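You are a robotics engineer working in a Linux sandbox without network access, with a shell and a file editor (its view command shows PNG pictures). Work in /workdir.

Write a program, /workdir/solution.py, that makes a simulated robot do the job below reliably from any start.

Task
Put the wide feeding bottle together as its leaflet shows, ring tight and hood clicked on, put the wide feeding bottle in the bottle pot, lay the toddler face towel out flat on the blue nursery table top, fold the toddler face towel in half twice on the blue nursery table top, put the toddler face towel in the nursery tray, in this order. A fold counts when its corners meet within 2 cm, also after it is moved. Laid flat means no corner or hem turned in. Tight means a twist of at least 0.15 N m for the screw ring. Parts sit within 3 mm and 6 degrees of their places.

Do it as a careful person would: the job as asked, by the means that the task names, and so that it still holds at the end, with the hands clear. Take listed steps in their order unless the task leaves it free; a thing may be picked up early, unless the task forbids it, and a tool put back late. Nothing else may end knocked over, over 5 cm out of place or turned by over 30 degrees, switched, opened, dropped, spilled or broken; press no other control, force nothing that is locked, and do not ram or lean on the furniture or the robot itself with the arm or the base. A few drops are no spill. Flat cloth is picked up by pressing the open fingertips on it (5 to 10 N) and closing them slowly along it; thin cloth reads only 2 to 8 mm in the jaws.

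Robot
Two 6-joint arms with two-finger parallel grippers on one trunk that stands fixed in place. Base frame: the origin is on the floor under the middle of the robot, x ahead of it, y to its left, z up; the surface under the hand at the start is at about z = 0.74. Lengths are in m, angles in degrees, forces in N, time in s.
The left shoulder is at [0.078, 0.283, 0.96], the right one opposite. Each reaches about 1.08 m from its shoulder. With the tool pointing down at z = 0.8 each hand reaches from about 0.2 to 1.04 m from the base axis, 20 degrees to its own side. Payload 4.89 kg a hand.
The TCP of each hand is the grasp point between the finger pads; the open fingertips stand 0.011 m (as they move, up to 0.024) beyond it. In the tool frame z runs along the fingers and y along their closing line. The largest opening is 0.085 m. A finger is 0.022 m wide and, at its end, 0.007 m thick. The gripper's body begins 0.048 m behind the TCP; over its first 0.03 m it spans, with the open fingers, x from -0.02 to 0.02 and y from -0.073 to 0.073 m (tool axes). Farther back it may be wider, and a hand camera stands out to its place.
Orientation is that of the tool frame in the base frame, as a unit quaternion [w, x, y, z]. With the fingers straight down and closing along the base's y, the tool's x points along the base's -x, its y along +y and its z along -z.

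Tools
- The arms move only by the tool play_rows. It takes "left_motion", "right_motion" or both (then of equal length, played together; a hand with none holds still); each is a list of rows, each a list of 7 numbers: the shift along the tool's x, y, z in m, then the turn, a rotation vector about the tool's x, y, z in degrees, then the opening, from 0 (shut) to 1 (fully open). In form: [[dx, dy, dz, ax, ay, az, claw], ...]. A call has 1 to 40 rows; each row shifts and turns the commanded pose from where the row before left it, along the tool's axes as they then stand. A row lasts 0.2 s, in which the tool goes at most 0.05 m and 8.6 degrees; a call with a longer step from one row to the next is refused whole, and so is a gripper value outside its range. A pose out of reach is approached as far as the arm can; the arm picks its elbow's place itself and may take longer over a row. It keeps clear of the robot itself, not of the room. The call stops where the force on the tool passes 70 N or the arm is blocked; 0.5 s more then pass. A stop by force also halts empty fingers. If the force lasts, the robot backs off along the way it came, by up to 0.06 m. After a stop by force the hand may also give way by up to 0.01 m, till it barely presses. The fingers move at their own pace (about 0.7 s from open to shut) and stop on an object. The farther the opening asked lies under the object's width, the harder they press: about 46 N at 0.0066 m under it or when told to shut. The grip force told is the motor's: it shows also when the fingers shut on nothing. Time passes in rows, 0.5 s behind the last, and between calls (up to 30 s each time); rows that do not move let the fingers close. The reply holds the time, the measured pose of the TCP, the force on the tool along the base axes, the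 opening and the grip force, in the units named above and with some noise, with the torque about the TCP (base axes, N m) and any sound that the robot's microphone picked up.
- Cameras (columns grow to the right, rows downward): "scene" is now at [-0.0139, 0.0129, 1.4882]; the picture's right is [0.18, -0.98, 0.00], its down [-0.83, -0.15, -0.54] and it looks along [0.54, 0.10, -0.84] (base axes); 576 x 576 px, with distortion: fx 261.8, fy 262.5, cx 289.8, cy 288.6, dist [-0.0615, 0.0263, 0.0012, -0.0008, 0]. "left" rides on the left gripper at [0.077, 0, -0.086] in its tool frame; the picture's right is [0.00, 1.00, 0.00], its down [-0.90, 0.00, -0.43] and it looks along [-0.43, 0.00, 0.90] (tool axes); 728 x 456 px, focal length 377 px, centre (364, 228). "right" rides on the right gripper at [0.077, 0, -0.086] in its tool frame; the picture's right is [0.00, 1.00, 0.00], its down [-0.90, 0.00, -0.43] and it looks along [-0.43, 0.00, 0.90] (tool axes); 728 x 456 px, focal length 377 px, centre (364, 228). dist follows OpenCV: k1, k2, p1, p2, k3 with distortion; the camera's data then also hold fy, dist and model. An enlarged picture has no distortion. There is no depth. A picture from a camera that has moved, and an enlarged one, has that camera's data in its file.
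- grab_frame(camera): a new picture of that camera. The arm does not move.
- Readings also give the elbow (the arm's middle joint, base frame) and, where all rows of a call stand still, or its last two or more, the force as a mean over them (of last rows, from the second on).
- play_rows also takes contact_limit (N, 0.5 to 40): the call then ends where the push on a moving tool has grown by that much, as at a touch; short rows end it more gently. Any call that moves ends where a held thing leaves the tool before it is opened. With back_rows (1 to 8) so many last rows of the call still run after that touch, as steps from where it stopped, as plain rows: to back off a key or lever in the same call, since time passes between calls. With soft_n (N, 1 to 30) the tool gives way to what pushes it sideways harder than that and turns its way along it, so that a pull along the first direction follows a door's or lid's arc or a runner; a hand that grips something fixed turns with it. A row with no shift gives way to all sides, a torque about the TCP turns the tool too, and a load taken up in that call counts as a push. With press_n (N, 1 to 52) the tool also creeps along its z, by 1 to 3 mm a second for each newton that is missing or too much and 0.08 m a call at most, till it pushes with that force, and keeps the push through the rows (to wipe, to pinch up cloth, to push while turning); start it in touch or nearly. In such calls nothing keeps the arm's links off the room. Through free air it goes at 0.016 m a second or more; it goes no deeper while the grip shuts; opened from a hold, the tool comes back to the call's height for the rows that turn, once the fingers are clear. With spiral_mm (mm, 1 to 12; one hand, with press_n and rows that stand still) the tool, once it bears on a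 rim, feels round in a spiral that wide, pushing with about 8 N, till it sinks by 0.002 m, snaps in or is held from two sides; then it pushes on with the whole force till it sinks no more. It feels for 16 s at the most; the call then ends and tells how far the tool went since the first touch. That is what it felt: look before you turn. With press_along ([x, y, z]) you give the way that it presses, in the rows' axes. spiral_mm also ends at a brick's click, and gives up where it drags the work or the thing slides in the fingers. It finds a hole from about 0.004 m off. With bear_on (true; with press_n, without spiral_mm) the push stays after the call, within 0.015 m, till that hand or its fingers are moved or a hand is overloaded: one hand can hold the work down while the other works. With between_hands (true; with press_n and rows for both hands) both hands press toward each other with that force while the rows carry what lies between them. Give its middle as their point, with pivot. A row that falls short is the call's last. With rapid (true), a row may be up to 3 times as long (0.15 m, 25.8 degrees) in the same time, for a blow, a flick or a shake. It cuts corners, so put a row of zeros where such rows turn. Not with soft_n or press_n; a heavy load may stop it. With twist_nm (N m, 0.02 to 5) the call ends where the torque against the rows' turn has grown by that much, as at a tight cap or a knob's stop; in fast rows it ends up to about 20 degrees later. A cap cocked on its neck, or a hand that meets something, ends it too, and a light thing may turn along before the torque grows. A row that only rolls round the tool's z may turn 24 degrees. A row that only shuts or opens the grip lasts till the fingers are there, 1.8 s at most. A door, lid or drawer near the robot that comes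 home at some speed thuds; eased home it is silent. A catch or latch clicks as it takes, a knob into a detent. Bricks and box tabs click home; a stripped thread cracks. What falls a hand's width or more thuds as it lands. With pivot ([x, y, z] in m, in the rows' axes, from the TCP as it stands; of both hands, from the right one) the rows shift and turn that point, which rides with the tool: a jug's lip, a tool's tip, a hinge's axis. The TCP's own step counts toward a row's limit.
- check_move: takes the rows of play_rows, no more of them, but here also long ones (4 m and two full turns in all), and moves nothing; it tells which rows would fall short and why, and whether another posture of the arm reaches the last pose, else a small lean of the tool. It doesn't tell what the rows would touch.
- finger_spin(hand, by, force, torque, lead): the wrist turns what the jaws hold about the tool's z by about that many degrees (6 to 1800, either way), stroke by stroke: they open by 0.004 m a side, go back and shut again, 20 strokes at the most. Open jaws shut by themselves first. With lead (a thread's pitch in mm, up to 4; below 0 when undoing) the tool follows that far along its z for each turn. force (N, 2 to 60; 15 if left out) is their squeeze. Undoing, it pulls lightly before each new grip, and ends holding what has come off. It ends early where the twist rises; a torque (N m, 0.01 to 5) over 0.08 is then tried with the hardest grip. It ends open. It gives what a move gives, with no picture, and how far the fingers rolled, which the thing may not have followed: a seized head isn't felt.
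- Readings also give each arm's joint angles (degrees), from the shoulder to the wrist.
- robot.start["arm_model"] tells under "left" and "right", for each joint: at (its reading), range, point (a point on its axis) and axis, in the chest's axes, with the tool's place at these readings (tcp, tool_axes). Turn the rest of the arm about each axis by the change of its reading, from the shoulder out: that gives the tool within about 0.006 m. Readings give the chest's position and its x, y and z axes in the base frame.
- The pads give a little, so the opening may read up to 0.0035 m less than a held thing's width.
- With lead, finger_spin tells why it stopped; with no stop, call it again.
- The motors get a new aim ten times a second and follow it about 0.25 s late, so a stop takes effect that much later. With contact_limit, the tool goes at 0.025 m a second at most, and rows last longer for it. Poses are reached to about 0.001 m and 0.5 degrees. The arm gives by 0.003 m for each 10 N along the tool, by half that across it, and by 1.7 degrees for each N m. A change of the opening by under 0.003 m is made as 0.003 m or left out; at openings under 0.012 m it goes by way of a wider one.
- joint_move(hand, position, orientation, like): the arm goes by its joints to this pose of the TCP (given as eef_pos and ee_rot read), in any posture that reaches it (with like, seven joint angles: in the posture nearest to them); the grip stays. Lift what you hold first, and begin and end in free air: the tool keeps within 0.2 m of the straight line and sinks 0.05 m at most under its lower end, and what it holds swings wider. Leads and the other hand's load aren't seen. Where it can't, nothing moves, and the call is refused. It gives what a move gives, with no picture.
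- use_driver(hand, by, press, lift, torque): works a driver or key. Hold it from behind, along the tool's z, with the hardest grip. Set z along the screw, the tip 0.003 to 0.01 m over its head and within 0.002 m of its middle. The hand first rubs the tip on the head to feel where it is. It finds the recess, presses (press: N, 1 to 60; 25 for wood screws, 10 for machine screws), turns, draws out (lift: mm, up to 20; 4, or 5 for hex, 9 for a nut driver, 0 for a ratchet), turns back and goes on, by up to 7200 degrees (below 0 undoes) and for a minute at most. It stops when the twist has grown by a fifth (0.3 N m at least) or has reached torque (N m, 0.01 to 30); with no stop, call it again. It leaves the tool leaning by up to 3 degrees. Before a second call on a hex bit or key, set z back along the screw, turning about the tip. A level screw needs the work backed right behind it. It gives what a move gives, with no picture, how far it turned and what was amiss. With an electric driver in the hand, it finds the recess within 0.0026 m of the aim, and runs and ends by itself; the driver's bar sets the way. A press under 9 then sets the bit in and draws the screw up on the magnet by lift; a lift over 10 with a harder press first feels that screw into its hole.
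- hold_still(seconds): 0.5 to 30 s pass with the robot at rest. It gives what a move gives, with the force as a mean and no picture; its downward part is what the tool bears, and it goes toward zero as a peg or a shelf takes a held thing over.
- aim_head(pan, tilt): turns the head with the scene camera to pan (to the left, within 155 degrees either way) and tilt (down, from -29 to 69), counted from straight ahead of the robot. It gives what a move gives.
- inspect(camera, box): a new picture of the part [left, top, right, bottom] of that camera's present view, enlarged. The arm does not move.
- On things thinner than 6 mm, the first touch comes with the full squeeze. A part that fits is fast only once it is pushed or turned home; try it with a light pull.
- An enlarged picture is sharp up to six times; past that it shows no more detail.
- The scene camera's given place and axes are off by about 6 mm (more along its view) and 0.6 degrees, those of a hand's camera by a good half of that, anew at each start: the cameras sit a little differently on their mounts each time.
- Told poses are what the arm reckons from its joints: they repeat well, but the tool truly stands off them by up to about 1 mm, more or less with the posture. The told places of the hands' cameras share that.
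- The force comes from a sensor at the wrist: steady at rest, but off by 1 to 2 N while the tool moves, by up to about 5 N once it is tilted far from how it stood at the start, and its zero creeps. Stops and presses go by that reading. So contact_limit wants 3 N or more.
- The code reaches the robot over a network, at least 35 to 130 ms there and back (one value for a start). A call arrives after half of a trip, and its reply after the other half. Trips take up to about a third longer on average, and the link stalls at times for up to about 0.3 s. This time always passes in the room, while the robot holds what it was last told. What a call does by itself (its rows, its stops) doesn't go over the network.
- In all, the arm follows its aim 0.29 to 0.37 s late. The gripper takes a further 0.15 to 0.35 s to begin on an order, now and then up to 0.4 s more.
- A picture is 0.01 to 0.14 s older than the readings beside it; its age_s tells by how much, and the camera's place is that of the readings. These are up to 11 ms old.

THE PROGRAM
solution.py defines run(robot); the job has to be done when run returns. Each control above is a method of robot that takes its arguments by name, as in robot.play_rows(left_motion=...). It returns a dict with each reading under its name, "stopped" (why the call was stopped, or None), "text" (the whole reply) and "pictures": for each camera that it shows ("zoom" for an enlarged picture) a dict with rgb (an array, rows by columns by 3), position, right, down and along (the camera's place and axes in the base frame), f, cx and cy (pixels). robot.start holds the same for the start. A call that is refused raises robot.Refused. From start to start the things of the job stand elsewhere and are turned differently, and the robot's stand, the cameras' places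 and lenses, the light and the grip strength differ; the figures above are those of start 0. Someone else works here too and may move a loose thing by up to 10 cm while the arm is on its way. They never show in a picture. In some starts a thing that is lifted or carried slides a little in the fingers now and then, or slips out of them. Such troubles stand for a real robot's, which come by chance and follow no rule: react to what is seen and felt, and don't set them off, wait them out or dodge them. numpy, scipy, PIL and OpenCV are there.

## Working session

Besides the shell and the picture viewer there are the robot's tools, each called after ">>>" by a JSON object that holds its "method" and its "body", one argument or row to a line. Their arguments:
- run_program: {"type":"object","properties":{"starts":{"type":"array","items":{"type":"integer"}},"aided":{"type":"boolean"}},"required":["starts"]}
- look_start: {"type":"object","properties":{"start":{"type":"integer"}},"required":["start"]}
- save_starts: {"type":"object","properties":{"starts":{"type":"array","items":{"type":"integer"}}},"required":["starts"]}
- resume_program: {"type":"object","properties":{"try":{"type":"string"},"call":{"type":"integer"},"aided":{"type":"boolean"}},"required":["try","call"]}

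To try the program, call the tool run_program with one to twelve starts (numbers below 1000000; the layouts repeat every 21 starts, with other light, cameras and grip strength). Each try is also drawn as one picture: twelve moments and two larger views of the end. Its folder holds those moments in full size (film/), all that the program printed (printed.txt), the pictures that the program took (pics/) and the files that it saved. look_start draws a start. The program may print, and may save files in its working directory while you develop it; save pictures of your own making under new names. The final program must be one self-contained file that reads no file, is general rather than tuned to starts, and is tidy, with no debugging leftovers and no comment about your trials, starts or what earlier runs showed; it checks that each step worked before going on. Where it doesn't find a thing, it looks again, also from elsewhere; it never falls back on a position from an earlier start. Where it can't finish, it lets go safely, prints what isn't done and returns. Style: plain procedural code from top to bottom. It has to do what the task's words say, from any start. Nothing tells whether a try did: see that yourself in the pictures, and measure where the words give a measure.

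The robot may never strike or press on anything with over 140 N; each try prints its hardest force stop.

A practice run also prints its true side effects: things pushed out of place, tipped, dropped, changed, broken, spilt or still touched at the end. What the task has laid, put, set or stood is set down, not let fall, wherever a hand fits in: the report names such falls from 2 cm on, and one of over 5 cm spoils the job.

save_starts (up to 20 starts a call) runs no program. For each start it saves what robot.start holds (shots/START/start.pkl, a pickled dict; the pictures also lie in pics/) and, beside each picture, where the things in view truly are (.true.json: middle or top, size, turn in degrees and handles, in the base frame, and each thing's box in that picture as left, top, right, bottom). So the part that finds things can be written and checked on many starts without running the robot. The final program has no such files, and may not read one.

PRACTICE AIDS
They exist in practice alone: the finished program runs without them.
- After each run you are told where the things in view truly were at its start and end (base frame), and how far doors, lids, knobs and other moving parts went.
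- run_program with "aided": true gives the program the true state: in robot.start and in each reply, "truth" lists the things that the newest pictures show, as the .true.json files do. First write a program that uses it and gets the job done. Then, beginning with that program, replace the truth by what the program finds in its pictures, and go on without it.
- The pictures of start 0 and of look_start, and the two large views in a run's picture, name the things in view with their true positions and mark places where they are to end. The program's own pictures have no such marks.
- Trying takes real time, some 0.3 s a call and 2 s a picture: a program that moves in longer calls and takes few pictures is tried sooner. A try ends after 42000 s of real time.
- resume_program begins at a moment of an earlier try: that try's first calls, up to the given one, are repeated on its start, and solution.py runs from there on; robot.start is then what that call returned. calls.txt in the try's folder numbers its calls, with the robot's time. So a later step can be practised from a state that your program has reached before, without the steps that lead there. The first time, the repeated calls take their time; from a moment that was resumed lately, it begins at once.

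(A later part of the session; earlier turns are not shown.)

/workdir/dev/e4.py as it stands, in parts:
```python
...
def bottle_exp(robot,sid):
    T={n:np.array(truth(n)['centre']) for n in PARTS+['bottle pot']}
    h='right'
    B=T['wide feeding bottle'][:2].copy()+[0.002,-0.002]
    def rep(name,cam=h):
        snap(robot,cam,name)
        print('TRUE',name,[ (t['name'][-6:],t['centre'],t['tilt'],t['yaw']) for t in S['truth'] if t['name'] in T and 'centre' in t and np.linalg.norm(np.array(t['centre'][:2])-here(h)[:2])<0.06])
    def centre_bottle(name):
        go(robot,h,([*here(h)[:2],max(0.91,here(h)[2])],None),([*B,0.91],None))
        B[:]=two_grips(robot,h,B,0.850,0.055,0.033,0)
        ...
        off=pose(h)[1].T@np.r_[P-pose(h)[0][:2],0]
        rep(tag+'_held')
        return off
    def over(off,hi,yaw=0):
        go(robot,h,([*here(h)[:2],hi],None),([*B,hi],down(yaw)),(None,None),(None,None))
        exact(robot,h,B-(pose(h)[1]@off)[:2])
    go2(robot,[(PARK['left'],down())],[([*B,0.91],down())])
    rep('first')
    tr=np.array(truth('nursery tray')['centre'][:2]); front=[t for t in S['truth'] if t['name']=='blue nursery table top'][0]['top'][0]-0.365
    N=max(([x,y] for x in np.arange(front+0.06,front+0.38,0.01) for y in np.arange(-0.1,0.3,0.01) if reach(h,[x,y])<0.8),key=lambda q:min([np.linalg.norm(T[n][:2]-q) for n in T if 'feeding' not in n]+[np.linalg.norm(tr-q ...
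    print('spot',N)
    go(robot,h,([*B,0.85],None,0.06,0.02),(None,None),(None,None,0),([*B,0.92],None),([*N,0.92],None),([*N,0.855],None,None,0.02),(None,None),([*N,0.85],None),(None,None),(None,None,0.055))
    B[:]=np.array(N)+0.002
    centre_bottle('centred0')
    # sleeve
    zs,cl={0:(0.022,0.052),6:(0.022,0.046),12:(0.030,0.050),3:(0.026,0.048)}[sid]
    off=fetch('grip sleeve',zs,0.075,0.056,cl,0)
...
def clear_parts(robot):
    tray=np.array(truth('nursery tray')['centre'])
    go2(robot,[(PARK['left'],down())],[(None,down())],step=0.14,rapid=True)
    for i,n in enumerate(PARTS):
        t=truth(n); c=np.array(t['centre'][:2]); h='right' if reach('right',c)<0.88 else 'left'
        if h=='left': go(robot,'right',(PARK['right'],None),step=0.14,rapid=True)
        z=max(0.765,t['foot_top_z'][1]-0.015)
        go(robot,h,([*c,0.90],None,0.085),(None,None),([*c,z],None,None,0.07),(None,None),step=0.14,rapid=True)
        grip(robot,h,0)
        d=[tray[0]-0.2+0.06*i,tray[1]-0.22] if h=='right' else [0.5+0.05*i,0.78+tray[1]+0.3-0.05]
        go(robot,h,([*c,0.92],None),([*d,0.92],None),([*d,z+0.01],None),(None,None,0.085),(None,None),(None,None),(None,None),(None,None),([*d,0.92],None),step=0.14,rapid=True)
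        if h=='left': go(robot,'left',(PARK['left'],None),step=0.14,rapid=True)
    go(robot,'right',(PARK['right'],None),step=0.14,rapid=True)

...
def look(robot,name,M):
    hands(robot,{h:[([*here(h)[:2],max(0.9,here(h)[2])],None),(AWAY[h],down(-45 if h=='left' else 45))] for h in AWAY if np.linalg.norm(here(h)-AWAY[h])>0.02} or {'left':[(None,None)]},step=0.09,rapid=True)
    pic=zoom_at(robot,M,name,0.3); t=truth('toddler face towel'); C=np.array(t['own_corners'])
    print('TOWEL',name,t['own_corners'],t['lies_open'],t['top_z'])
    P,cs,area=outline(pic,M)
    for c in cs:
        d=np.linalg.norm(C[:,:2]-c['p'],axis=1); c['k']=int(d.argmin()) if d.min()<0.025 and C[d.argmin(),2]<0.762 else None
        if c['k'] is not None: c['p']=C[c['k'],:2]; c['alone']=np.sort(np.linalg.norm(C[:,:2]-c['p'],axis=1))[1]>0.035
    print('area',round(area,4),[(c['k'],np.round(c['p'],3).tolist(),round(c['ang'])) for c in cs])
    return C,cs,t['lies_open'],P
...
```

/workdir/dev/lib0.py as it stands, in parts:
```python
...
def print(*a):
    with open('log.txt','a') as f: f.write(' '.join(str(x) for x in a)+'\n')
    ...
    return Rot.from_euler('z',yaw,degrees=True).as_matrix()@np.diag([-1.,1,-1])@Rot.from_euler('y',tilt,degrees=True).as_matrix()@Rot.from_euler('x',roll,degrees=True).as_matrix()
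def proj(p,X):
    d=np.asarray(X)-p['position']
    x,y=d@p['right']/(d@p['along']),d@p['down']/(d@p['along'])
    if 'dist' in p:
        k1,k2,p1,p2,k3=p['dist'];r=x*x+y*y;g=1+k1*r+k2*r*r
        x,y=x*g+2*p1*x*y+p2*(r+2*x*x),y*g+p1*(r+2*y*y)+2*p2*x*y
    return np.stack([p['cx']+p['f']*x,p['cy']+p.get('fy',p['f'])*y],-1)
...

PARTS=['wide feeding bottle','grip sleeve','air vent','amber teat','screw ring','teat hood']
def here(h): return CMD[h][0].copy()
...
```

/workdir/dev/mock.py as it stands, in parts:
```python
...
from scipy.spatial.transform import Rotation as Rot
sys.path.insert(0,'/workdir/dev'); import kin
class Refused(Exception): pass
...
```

View /tmp/a.png

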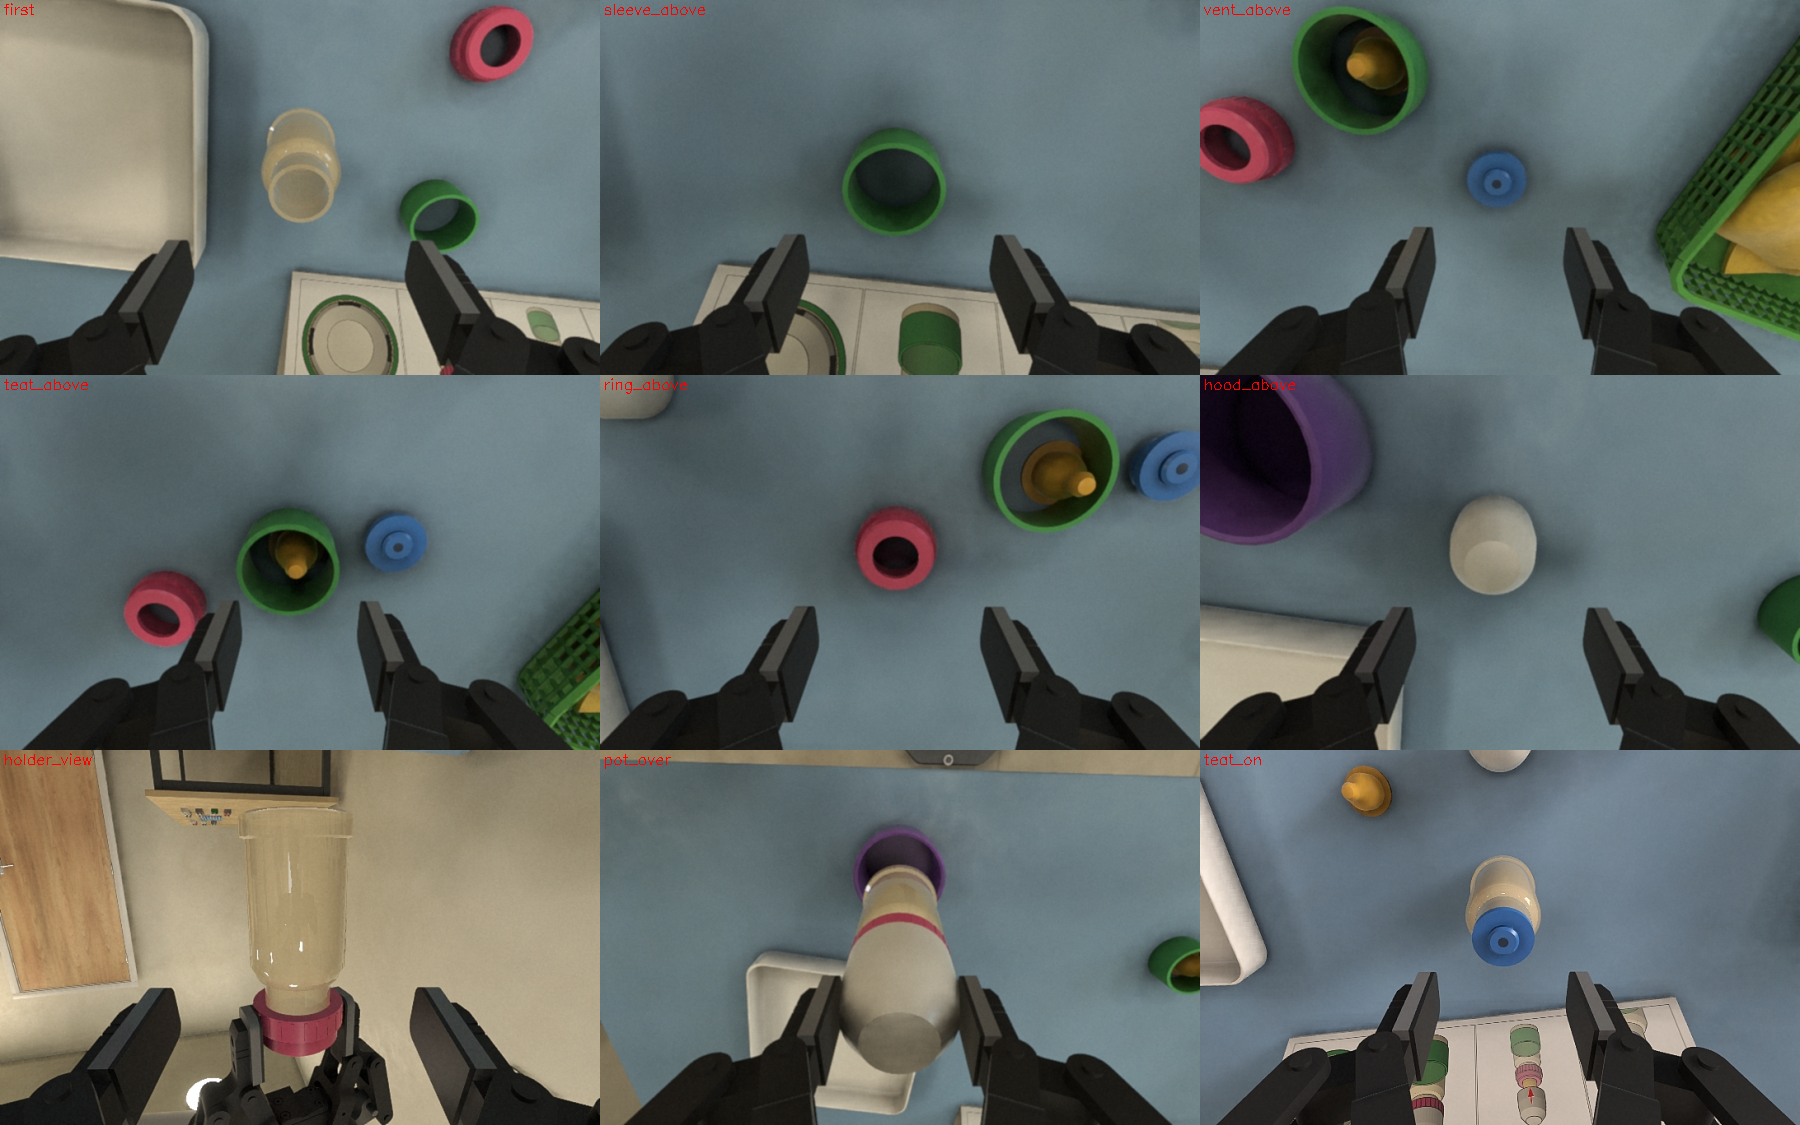

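```bash
cd /workdir && cat > dev/data.py <<'E'
import pickle,json,glob,numpy as np
def starts(cam='scene'):
    for d in sorted(glob.glob('/workdir/shots/*'),key=lambda s:int(s.split('/')[-1])):
        s=pickle.load(open(d+'/start.pkl','rb'))
        yield d.split('/')[-1]+cam[0],s['pictures'][cam],json.load(open(d+f'/pics/000_{cam}.true.json'))['things']
def runs(pat):
    for f in sorted(glob.glob('/workdir/runs/'+pat+'.pkl')):
        x=pickle.load(open(f,'rb'))
        yield f[14:-4],x[0],x[1]
E
cat > /tmp/stat.py <<'E'
import sys; sys.path.insert(0,'/workdir/dev')
from data import *; import cv2
exec(open('/workdir/dev/lib0.py').read().split('S = {}')[0]); 
src=open('/workdir/dev/lib0.py').read(); exec(src[src.index('def proj'):src.index('CL={')])
import matplotlib; matplotlib.use('Agg'); import matplotlib.pyplot as plt
SH={'wide feeding bottle':[(0,.027),(.008,.027),(.009,.025),(.075,.025),(.088,.018),(.105,.018)],'grip sleeve':[(0,.0295),(.032,.0295)],'air vent':[(0,.011),(.012,.011),(.013,.018),(.016,.018)],'amber teat':[(0,.018),(.003,.018),(.004,.014),(.015,.013),(.025,.006),(.04,.005)],'screw ring':[(0,.0255),(.022,.024)],'teat hood':[(0,.0255),(.03,.0255),(.052,.013)],'bottle pot':[(0,.04),(.06,.04)]}
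def sil(p,xy,prof):
    m=np.zeros(p['rgb'].shape[:2],np.uint8); a=np.linspace(0,6.283,32)
    C=[proj(p,np.c_[xy[0]+r*np.cos(a),xy[1]+r*np.sin(a),a*0+.74+h]) for h,r in prof]
    for A,B in zip(C,C[1:]): cv2.fillConvexPoly(m,cv2.convexHull(np.round(np.vstack([A,B])).astype(np.int32)),1)
    return m
def table_colour(rgb):
    v=rgb.reshape(-1,3).astype(np.float32)+1; L=np.log(v); a=L[:,2]-L[:,0]
    k=(a>0.12)&(v[:,1]>20)&(v[:,1]>v[:,0])
    return np.median(v[k],0),k.mean()
acc={}
items=list(starts())+list(runs('00[78]*/*_above'))+list(runs('00[78]*/first'))
for n,p,T in items:
    rgb=p['rgb']
    if 'dist' in p:
        g=np.mgrid[0.45:0.8:0.01,-0.3:0.4:0.01]; uv=proj(p,np.stack([g[0],g[1],g[0]*0+.74],-1)).astype(np.float32); t,f=table_colour(cv2.remap(rgb,uv[...,0],uv[...,1],1))
    else: t,f=table_colour(rgb)
    if 'dist' in p: print(n,t,np.round(np.log(t/t[1]),2),end=' | ')
    for o in T:
        if o['name'] in SH and 'centre' in o and o['foot_top_z'][0]<0.742:
            m=sil(p,o['centre'],SH[o['name']]); m=cv2.erode(m,np.ones((3,3) if 'dist' in p else (9,9),np.uint8))
            v=rgb[m>0].astype(float)+1
            if len(v)>3: v=v[np.random.choice(len(v),40)]; acc.setdefault((o['name'],'dist' in p),[]).append(np.log(v/t))
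        if o['name'] in('nursery tray','toddler face towel') and 'centre' in o and 'dist' in p:
            m=sil(p,o['centre'],[(0.01,.05),(0.02,.05)]); v=rgb[m>0].astype(float)+1; v=v[np.random.choice(len(v),40)]; acc.setdefault((o['name'],True),[]).append(np.log(v/t))
fig,ax=plt.subplots(2,2,figsize=(17,13))
col=dict(zip(list(SH)+['nursery tray','toddler face towel'],['tan','green','blue','orange','deeppink','gray','purple','black','yellow']))
for (n,sc),v in acc.items():
    v=np.vstack(v); ax[0,1-sc].plot(v[:,0]-v[:,1],v[:,2]-v[:,1],'.',ms=2,c=col[n]); ax[1,1-sc].plot(v[:,0]-v[:,2],v[:,1],'.',ms=2,c=col[n])
for a in ax.flat: a.grid()
plt.tight_layout(); plt.savefig('/tmp/a.png',dpi=90)
E
python3 /tmp/stat.py
```

```text
Traceback (most recent call last):
  File "/tmp/stat.py", line 5, in <module>
    import matplotlib; matplotlib.use('Agg'); import matplotlib.pyplot as plt
    ^^^^^^^^^^^^^^^^^
ModuleNotFoundError: No module named 'matplotlib'
```

View /tmp/a.png

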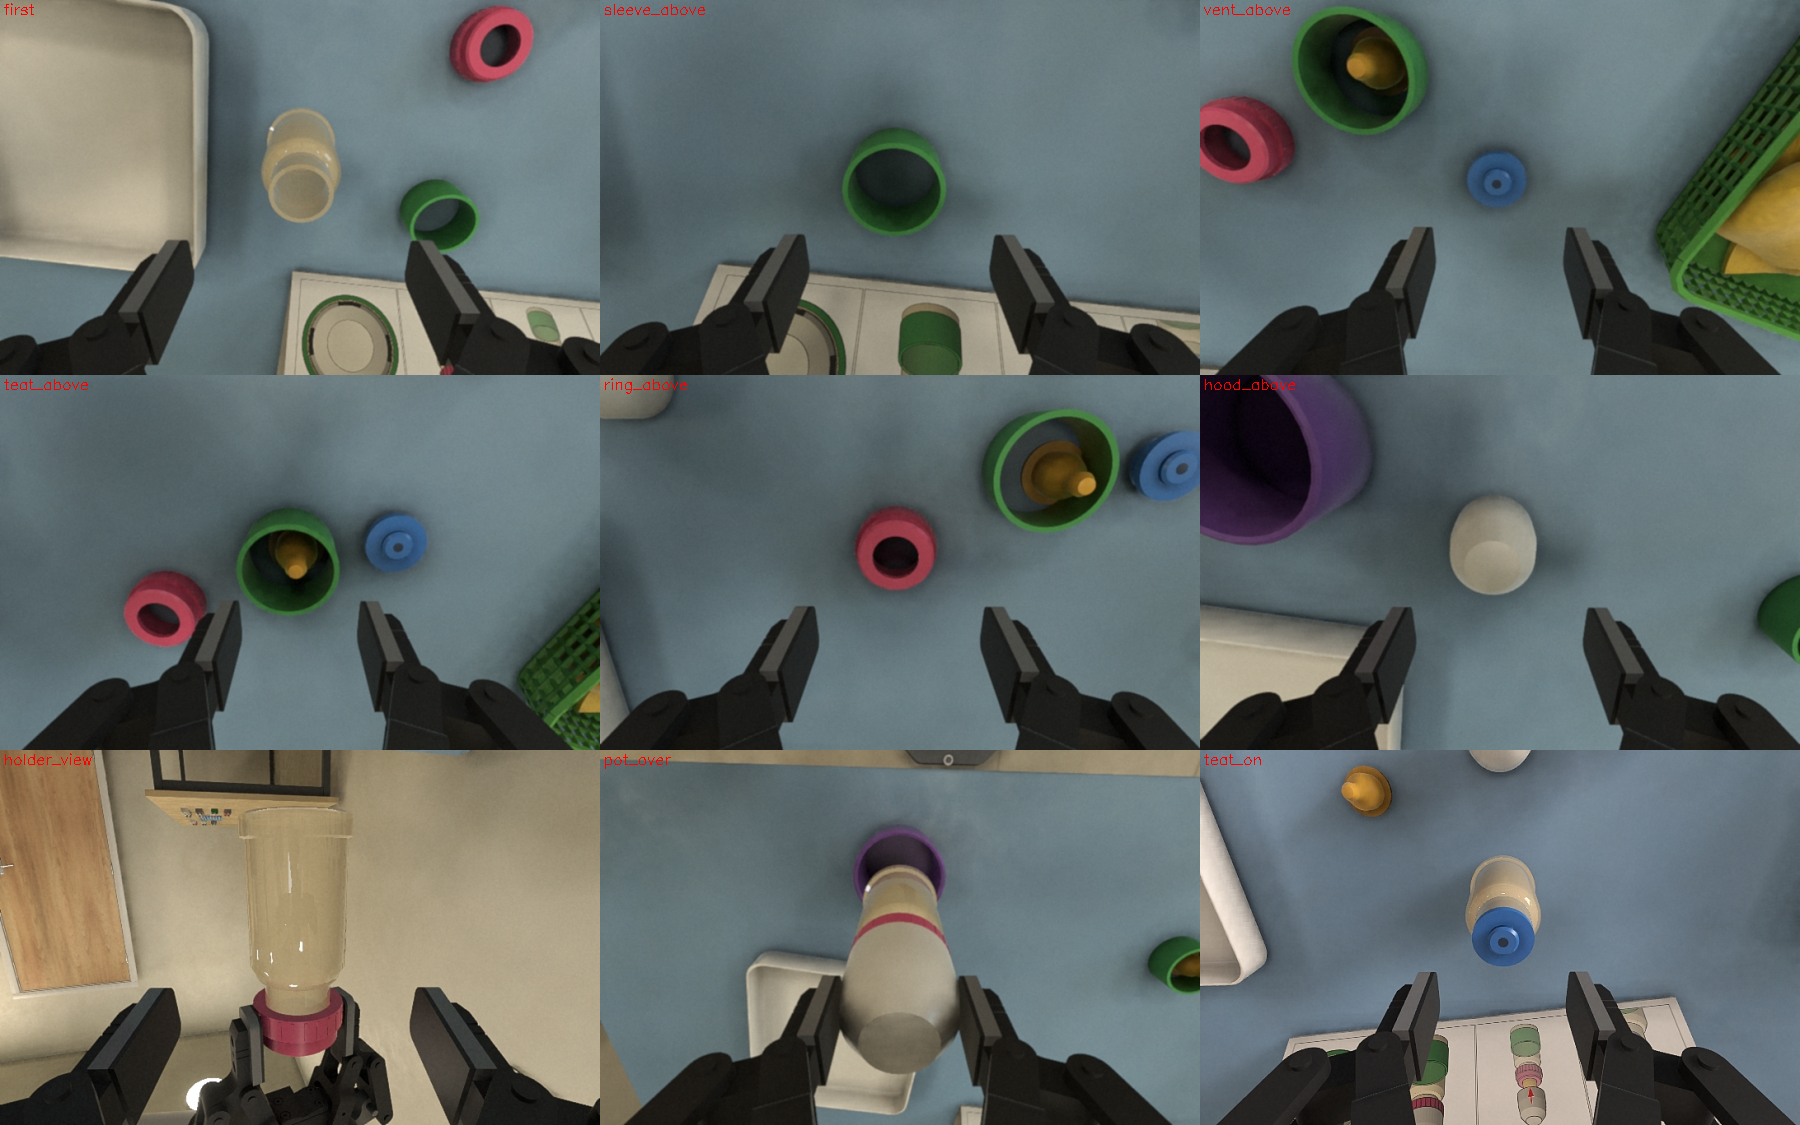

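```bash
cd /workdir && python3 - <<'E'
s=open('/tmp/stat.py').read()
s=s.replace("import matplotlib; matplotlib.use('Agg'); import matplotlib.pyplot as plt\n","")
s=s[:s.index('fig,ax=')]+'''
col=dict(zip(list(SH)+['nursery tray','toddler face towel'],[(210,170,110),(0,160,0),(0,0,255),(255,120,0),(255,20,147),(120,120,120),(128,0,128),(0,0,0),(200,200,0)]))
im=np.full((700,1400,3),255,np.uint8)
for sc in (0,1):
    for t in np.arange(-2,2.1,0.5):
        cv2.line(im,(int(700*sc+280+t*200),0),(int(700*sc+280+t*200),700),(220,220,220) if t else (150,150,150)); cv2.line(im,(0,int(250-t*200)),(1400,int(250-t*200)),(220,220,220) if t else (150,150,150))
for (n,sc),v in acc.items():
    v=np.vstack(v); a,b=v[:,0]-v[:,1],v[:,2]-v[:,1]
    print(n,sc,np.round(np.percentile(np.c_[a,b,v[:,1]],[15,50,85],axis=0).T,2).tolist())
    for x,y in zip(a,b): cv2.circle(im,(int(700*(1-sc)+280+x*200),int(250-y*200)),1,col[n])
Image.fromarray(im).save('/tmp/a.png')
'''
open('/tmp/stat.py','w').write(s)
E
python3 /tmp/stat.py
```

```text
0s [104. 123. 127.] [-0.17  0.    0.03] | 1s [124. 142. 148.] [-0.14  0.    0.04] | 2s [140. 166. 176.] [-0.17  0.    0.06] | 3s [ 92. 119. 137.] [-0.26  0.    0.14] | 4s [105. 130. 144.] [-0.21  0.    0.1 ] | 5s [105. 125. 140.] [-0.17  0.    0.11] | 6s [ 94. 113. 125.] [-0.18  0.    0.1 ] | 7s [118. 139. 145.] [-0.16  0.    0.04] | 8s [143. 160. 165.] [-0.11  0.    0.03] | 9s [ 92. 116. 137.] [-0.23  0.    0.17] | 10s [114. 125. 132.] [-0.09  0.    0.05] | 11s [106. 128. 137.] [-0.19  0.    0.07] | 12s [105. 129. 141.] [-0.21  0.    0.09] | 13s [106. 127. 137.] [-0.18  0.    0.08] | 14s [102. 124. 136.] [-0.2   0.    0.09] | 15s [ 93. 112. 121.] [-0.19  0.    0.08] | 16s [122. 138. 142.] [-0.12  0.    0.03] | 17s [108. 136. 149.] [-0.23  0.    0.09] | 18s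 [ 97. 115. 130.] [-0.17  0.    0.12] | 19s [109. 132. 149.] [-0.19  0.    0.12] | 20s [51. 65. 76.] [-0.24  0.    0.16] | 21s [116. 135. 142.] [-0.15  0.    0.05] | 22s [117. 140. 149.] [-0.18  0.    0.06] | 23s [107. 132. 147.] [-0.21  0.    0.11] | 24s [111. 130. 141.] [-0.16  0.    0.08] | 25s [ 97. 115. 122.] [-0.17  0.    0.06] | 42s [105. 124. 130.] [-0.17  0.    0.05] | 43s [ 88. 110. 129.] [-0.22  0.    0.16] | wide feeding bottle True [[0.17, 0.26, 0.28], [-0.34, -0.3, -0.16], [-0.1, 0.02, 0.15]]
grip sleeve True [[-0.62, -0.3, -0.04], [-0.7, -0.38, -0.07], [-0.92, -0.57, -0.18]]
air vent True [[-0.36, -0.28, -0.03], [0.06, 0.28, 0.33], [-0.45, -0.26, -0.14]]
amber teat True [[0.12, 0.36, 0.49], [-1.01, -0.52, -0.1], [-0.27, -0.1, 0.02]]
screw ring True [[0.29, 0.86, 1.16], [0.03, 0.11, 0.25], [-1.32, -0.62, -0.19]]
teat hood True [[0.11, 0.19, 0.22], [-0.18, -0.15, -0.08], [-0.08, 0.22, 0.43]]
toddler face towel True [[0.34, 0.38, 0.4], [-1.19, -1.01, -0.81], [-0.43, 0.01, 0.14]]
nursery tray True [[0.21, 0.22, 0.23], [-0.2, -0.18, -0.17], [0.26, 0.38, 0.42]]
bottle pot True [[0.21, 0.5, 0.73], [0.21, 0.47, 0.74], [-1.75, -1.08, -0.55]]
wide feeding bottle False [[0.1, 0.23, 0.27], [-0.34, -0.27, -0.08], [-1.27, -0.01, 0.21]]
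grip sleeve False [[-0.61, -0.42, 0.09], [-0.78, -0.64, -0.09], [-1.35, -0.64, -0.08]]
screw ring False [[0.32, 1.04, 1.15], [0.06, 0.16, 0.26], [-1.78, -0.81, -0.44]]
teat hood False [[0.15, 0.19, 0.21], [-0.19, -0.16, -0.11], [-0.39, 0.14, 0.38]]
amber teat False [[0.21, 0.45, 0.49], [-1.11, -0.97, -0.65], [-0.81, -0.25, 0.08]]
air vent False [[-0.42, -0.35, -0.27], [0.28, 0.32, 0.36], [-0.51, -0.29, -0.14]]
bottle pot False [[0.03, 0.39, 0.72], [0.17, 0.47, 0.75], [-2.05, -1.04, -0.79]]
```

View /tmp/a.png

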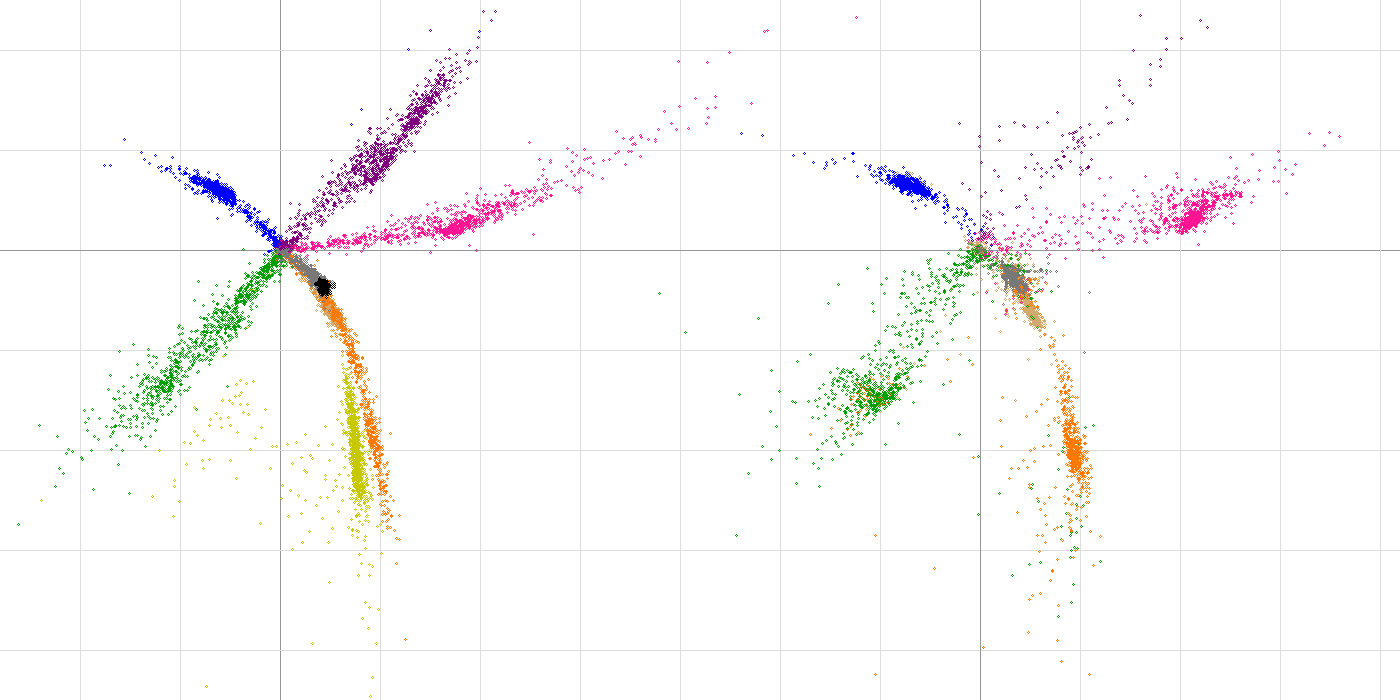

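```bash
cd /workdir && grep -n -A32 "TRUE ring_over" runs/008_start0/log.txt | cut -c1-210 | sed 's/ w[0-9]*\]/]/; s/op=.*gf=[0-9.]*//' | head -44; grep -h -o "the commanded pose now.*" -r runs/*/printed.txt runs/*/calls.txt | sort | uniq -c | sort -rn | head -3 | cut -c1-400; python3 - <<'E'
import pickle,glob
for f in ['runs/008_start0/ring_down0.pkl','runs/008_start0/hood_down.pkl','runs/008_start0/tight.pkl']:
    p,t,S=pickle.load(open(f,'rb')); print([l for l in S['text'].split('\n') if not l.startswith(('left_','right_','chest','head'))], S['stopped'])
print(S["right joints allow a turn about the tool's z of"], S['right_joint angles'])
E
```

```text
87:TRUE ring_over [('bottle', [0.35, 0.29, 0.792], 0, 82.0), ('w ring', [0.35, 0.291, 0.909], 0, -19.0)]
88-[150.4]  right p=[0.3507, 0.2906, 0.8822] yaw=100.2 F=[0.4, 0.5, 0.8] T=[-0.08, 0.06, 0.0]  [0.63, 0.6, 0.56]  ['stops so far: 1, the hardest at 70 N']
89-[151.7] exact right p=[0.3497, 0.2913, 0.8824] yaw=100.2 F=[1.3, 0.5, 0.5] T=[-0.07, 0.2, 0.01]    ['stops so far: 1, the hardest at 70 N']
90-[152.9] exact right p=[0.3509, 0.2907, 0.8824] yaw=100.2 F=[0.5, 1.1, 1.0] T=[-0.15, 0.08, 0.01]    ['stops so far: 1, the hardest at 70 N']
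91-[154.3] free right p=[0.3507, 0.2907, 0.8823] yaw=100.2 F=[0.5, 0.9, 0.8] T=[-0.12, 0.08, 0.01]  [0.48, 1.01, 0.88]  ['stops so far: 1, the hardest at 70 N']
92-[157.6] offset (0, 0) right p=[0.3508, 0.2908, 0.862] yaw=100.2 F=[0.6, 0.3, 1.3] T=[-0.08, 0.12, 0.0]   STOP ['stops so far: 1, the hardest at 70 N', 'stopped in row 14 (right hand): t
93-[159.1] pressed right p=[0.3511, 0.2909, 0.8619] yaw=100.2 F=[1.1, -1.1, 8.3] T=[-0.12, 0.28, 0.02]  [0.58, -0.6, 6.42]  ['stops so far: 1, the hardest at 70 N']
94-TORQUE [-0.12, 0.28, 0.02]
95-TRUE ring_down0 [('bottle', [0.351, 0.291, 0.793], 0, 83.0), ('w ring', [0.35, 0.291, 0.851], 0, -19.0)]
96-[161.2]  right p=[0.3507, 0.2908, 0.8818] yaw=100.2 F=[0.1, 0.4, -0.7] T=[-0.05, 0.02, -0.02]  [0.27, 0.19, -0.79]  ['stops so far: 1, the hardest at 70 N']
97-TORQUE [-0.05, 0.02, -0.02]
98-[162.6] free right p=[0.3508, 0.2908, 0.8818] yaw=100.2 F=[0.1, 0.5, -0.9] T=[-0.07, 0.03, -0.02]  [0.31, 0.22, -0.89]  ['stops so far: 1, the hardest at 70 N']
99-[165.8] offset (0.5, 0) right p=[0.3509, 0.2907, 0.862] yaw=100.2 F=[0.9, 1.0, 1.2] T=[-0.15, 0.15, 0.01]   STOP ['stops so far: 1, the hardest at 70 N', 'stopped in row 13 (right hand)
100-[167.2] pressed right p=[0.3509, 0.2908, 0.862] yaw=100.2 F=[2.0, 0.2, 8.5] T=[-0.24, 0.19, 0.03]  [1.25, 0.22, 5.86]  ['stops so far: 1, the hardest at 70 N']
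101-TORQUE [-0.24, 0.19, 0.03]
102-TRUE ring_down1 [('bottle', [0.351, 0.292, 0.793], 0, 83.0), ('w ring', [0.35, 0.292, 0.851], 0, -19.0)]
103-[169.4]  right p=[0.3507, 0.2909, 0.8813] yaw=100.2 F=[0.8, 0.5, -0.2] T=[-0.06, 0.13, -0.01]  [0.65, 0.53, -0.37]  ['stops so far: 1, the hardest at 70 N']
104-TORQUE [-0.06, 0.13, -0.01]
105-[170.6] exact right p=[0.3507, 0.2909, 0.8813] yaw=100.2 F=[0.8, 0.6, -0.4] T=[-0.07, 0.12, -0.01]    ['stops so far: 1, the hardest at 70 N']
106-[171.8] exact right p=[0.3505, 0.2922, 0.8809] yaw=100.2 F=[0.3, 0.7, -0.2] T=[-0.1, 0.05, -0.01]    ['stops so far: 1, the hardest at 70 N']
107-[173.2] free right p=[0.3505, 0.2921, 0.8809] yaw=100.2 F=[0.7, 0.8, -0.2] T=[-0.1, 0.12, 0.0]  [0.69, 0.71, -0.3]  ['stops so far: 1, the hardest at 70 N']
108-[176.4] offset (0, 1.0) right p=[0.3496, 0.2919, 0.8617] yaw=100.2 F=[0.1, 0.2, 1.5] T=[-0.04, 0.03, 0.01]   STOP ['stops so far: 1, the hardest at 70 N', 'stopped in row 13 (right han
109-[177.8] pressed right p=[0.35, 0.292, 0.8616] yaw=100.2 F=[-0.1, -1.2, 8.5] T=[-0.15, 0.13, 0.03]  [0.12, -0.79, 6.03]  ['stops so far: 1, the hardest at 70 N']
110-TORQUE [-0.15, 0.13, 0.03]
111-TRUE ring_down2 [('bottle', [0.349, 0.293, 0.793], 0, 83.0), ('w ring', [0.349, 0.293, 0.851], 0, -19.0)]
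112-[180.0]  right p=[0.3498, 0.2922, 0.8823] yaw=100.2 F=[0.3, 0.4, -1.2] T=[-0.06, 0.05, -0.01]  [0.31, 0.45, -1.01]  ['stops so far: 1, the hardest at 70 N']
113-TORQUE [-0.06, 0.05, -0.01]
114-[181.2] exact right p=[0.3502, 0.2912, 0.8823] yaw=100.2 F=[0.5, 0.0, -0.8] T=[-0.01, 0.09, 0.0]    ['stops so far: 1, the hardest at 70 N']
115-[182.4] exact right p=[0.3504, 0.2904, 0.8817] yaw=100.2 F=[0.8, 0.5, -0.5] T=[-0.08, 0.12, 0.0]    ['stops so far: 1, the hardest at 70 N']
116-[183.8] free right p=[0.3504, 0.2903, 0.8817] yaw=100.2 F=[0.6, 0.4, -0.5] T=[-0.05, 0.09, -0.01]  [0.74, 0.41, -0.5]  ['stops so far: 1, the hardest at 70 N']
117-[187.0] offset (0, 0) right p=[0.3503, 0.2903, 0.8618] yaw=100.2 F=[0.4, 0.2, 1.9] T=[-0.06, 0.07, 0.01]   STOP ['stops so far: 1, the hardest at 70 N', 'stopped in row 13 (right hand)
118-[188.4] pressed right p=[0.3504, 0.2903, 0.8617] yaw=100.2 F=[0.3, -0.8, 7.1] T=[-0.1, 0.12, 0.01]  [0.19, -0.61, 5.87]  ['stops so far: 1, the hardest at 70 N']
119-TORQUE [-0.1, 0.12, 0.01]
      6 the commanded pose now lies on the row's line, as far along as t"]
      6 the commanded pose now lies on the row's line, as far along as "]
      1 the commanded pose now lies on the row's line, as far along as the tool got ["stopped in row 6 (right hand): the force on the tool changed by as much as was asked; the commanded pose now lies on the row's line, as far along as the tool got"]
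['time: 159.1', "right joints allow a turn about the tool's z of: [210.0, -130.0]", 'stops so far: 1, the hardest at 70 N'] None
['time: 273.0', "right joints allow a turn about the tool's z of: [110.0, -230.0]", 'stops so far: 1, the hardest at 70 N', "stopped in row 23 (right hand): the force on the tool changed by as much as was asked; the commanded pose now lies on the row's line, as far along as the tool got"] stopped in row 23 (right hand): the force on the tool changed by as much as was asked; the commanded pose now lies on the row's line, as far along as the tool got
['time: 234.6', "right joints allow a turn about the tool's z of: [230.0, -110.0]", 'stops so far: 1, the hardest at 70 N', 'stopped in row 6 (right hand): the torque grew by the amount asked; the commanded pose is now the measured one'] stopped in row 6 (right hand): the torque grew by the amount asked; the commanded pose is now the measured one
[230.0, -110.0] [24.3, 16.0, 0.0, 87.6, 103.4, 89.7, -58.2]
```

```bash
cd /workdir && python3 - <<'E'
import sys; sys.path.insert(0,'dev')
from data import *
P=['wide feeding bottle','grip sleeve','air vent','amber teat','screw ring','teat hood','bottle pot']
for n,p,T in list(starts())[:21]:
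    d={t['name']:t for t in T if 'centre' in t}; tb=[t for t in T if t['name'].startswith('blue')][0]['top']
    L=d['bottle leaflet']; a=np.radians(L['yaw']+90); nx=np.array([np.cos(a),np.sin(a)]); foot=np.array(L['centre'][:2])-nx*0.0965
    print(n,'front %.2f'%(tb[0]-0.365),'ty',tb[1],'leaf',foot.round(2),int(L['yaw']+90),'tray',np.round(d['nursery tray']['centre'][:2],2),'bask',np.round(d['small towel basket']['centre'][:2],2),'pot',np.round(d['bottle pot']['centre'][:2],2),'reachR',[int(100*np.hypot(d[k]['centre'][0]-.06,d[k]['centre'][1]+.42)) for k in P if k in d],'toleaf %.3f'%min((foot-d[k]['centre'][:2])@nx for k in P if k in d))
E
```

```text
0s front 0.29 ty 0.15 leaf [0.76 0.17] -7 tray [ 0.59 -0.21] bask [0.53 0.51] pot [ 0.37 -0.14] reachR [66, 78, 83, 74, 70, 53, 41] toleaf 0.090Traceback (most recent call last):
  File "<stdin>", line 6, in <module>
KeyError: 'bottle leaflet'
```

```bash
cd /workdir && cat >> dev/data.py <<'E'
def all_truth(sid):
    d={}
    for cam in ('left','right','scene'):
        for t in json.load(open(f'/workdir/shots/{sid}/pics/000_{cam}.true.json'))['things']:
            if 'centre' in t or t['name'].startswith('blue'): d[t['name']]=t
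    return d
E
python3 - <<'E'
import sys; sys.path.insert(0,'dev')
from data import *
P=['wide feeding bottle','grip sleeve','air vent','amber teat','screw ring','teat hood','bottle pot']
for n in range(21):
    d=all_truth(n); tb=d['blue nursery table top']['top']
    L=d.get('bottle leaflet',{'yaw':-90,'centre':[9,9]}); a=np.radians(L['yaw']+90); nx=np.array([np.cos(a),np.sin(a)]); foot=np.array(L['centre'][:2])-nx*0.0965
    g=lambda k:np.round(d[k]['centre'][:2],2) if k in d else None
    print(n,'front %.2f'%(tb[0]-0.365),'ty',tb[1],'leaf',foot.round(2),int(L['yaw']+90),'tray',g('nursery tray'),'bask',g('small towel basket'),'pot',g('bottle pot'),'R',[int(100*np.hypot(d[k]['centre'][0]-.06,d[k]['centre'][1]+.42)) if k in d else 0 for k in P],'toleaf %.3f'%min((foot-d[k]['centre'][:2])@nx for k in P if k in d))
E
```

```text
0 front 0.29 ty 0.15 leaf [0.76 0.17] -7 tray [ 0.59 -0.21] bask [0.53 0.51] pot [ 0.37 -0.14] R [66, 78, 83, 74, 70, 53, 41] toleaf 0.090
1 front 0.39 ty 0.1 leaf [8.9 9. ] 0 tray [ 0.69 -0.27] bask [0.65 0.45] pot [ 0.48 -0.11] R [66, 79, 82, 90, 65, 81, 52] toleaf 8.170
2 front 0.34 ty 0.05 leaf [8.9 9. ] 0 tray [ 0.71 -0.33] bask [0.56 0.41] pot [ 0.5  -0.34] R [74, 66, 61, 86, 57, 65, 44] toleaf 8.210
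3 front 0.29 ty 0.0 leaf [ 0.71 -0.04] 0 tray [ 0.56 -0.24] bask [0.55 0.35] pot [ 0.35 -0.27] R [61, 53, 62, 69, 74, 42, 32] toleaf 0.077
4 front 0.39 ty 0.05 leaf [8.9 9. ] 0 tray [ 0.69 -0.29] bask [0.62 0.36] pot [ 0.46 -0.19] R [78, 62, 79, 86, 71, 76, 46] toleaf 8.130
5 front 0.39 ty 0.05 leaf [ 0.86 -0.03] 11 tray [ 0.64 -0.26] bask [0.69 0.41] pot [ 0.46 -0.3 ] R [69, 82, 59, 72, 62, 88, 41] toleaf 0.089
6 front 0.29 ty 0.1 leaf [0.75 0.04] 7 tray [ 0.58 -0.27] bask [0.54 0.46] pot [ 0.37 -0.25] R [73, 68, 79, 57, 55, 65, 35] toleaf 0.139
7 front 0.39 ty 0.0 leaf [8.9 9. ] 0 tray [ 0.77 -0.37] bask [0.71 0.31] pot [ 0.47 -0.1 ] R [59, 67, 84, 83, 71, 76, 52] toleaf 8.084
8 front 0.29 ty 0.05 leaf [0.76 0.11] -4 tray [ 0.55 -0.3 ] bask [0.53 0.4 ] pot [0.39 0.02] R [68, 78, 67, 80, 46, 51, 55] toleaf 0.054
9 front 0.29 ty 0.15 leaf [0.76 0.2 ] 0 tray [ 0.54 -0.21] bask [0.55 0.52] pot [0.43 0.09] R [75, 77, 82, 53, 79, 65, 62] toleaf 0.068
10 front 0.39 ty 0.0 leaf [8.9 9. ] 0 tray [ 0.65 -0.37] bask [0.69 0.38] pot [ 0.45 -0.26] R [67, 64, 82, 76, 77, 73, 42] toleaf 8.156
11 front 0.29 ty 0.0 leaf [ 0.73 -0.08] -16 tray [ 0.49 -0.36] bask [0.55 0.36] pot [0.41 0.03] R [41, 69, 68, 48, 55, 64, 56] toleaf 0.104
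12 front 0.29 ty 0.05 leaf [0.76 0.05] 12 tray [ 0.64 -0.31] bask [0.53 0.36] pot [ 0.41 -0.27] R [76, 63, 67, 73, 64, 59, 37] toleaf 0.118
13 front 0.24 ty 0.15 leaf [0.71 0.19] 9 tray [ 0.6  -0.19] bask [0.48 0.52] pot [ 0.3  -0.12] R [89, 63, 80, 67, 75, 53, 38] toleaf 0.100
14 front 0.39 ty 0.1 leaf [8.9 9. ] 0 tray [ 0.66 -0.25] bask [0.63 0.46] pot [0.49 0.03] R [81, 81, 65, 74, 79, 90, 62] toleaf 8.141
15 front 0.34 ty 0.1 leaf [8.9 9. ] 0 tray [ 0.64 -0.23] bask [0.62 0.41] pot [ 0.44 -0.25] R [59, 88, 78, 64, 70, 77, 41] toleaf 8.178
16 front 0.29 ty 0.0 leaf [0.73 0.05] -2 tray [ 0.64 -0.37] bask [0.55 0.33] pot [ 0.38 -0.24] R [57, 71, 61, 54, 52, 64, 36] toleaf 0.099
17 front 0.34 ty -0.05 leaf [8.9 9. ] 0 tray [ 0.61 -0.37] bask [0.63 0.3 ] pot [ 0.4  -0.27] R [66, 58, 61, 66, 74, 52, 37] toleaf 8.202
18 front 0.44 ty 0.05 leaf [8.9 9. ] 0 tray [ 0.83 -0.26] bask [0.67 0.36] pot [ 0.64 -0.28] R [72, 74, 91, 64, 87, 84, 59] toleaf 8.114
19 front 0.39 ty 0.15 leaf [8.9 9. ] 0 tray [ 0.66 -0.16] bask [0.62 0.52] pot [ 0.45 -0.14] R [86, 79, 70, 86, 80, 87, 48] toleaf 8.138
20 front 0.34 ty 0.0 leaf [8.9 9. ] 0 tray [ 0.64 -0.38] bask [0.62 0.39] pot [ 0.43 -0.34] R [73, 72, 45, 79, 69, 59, 37] toleaf 8.156
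```

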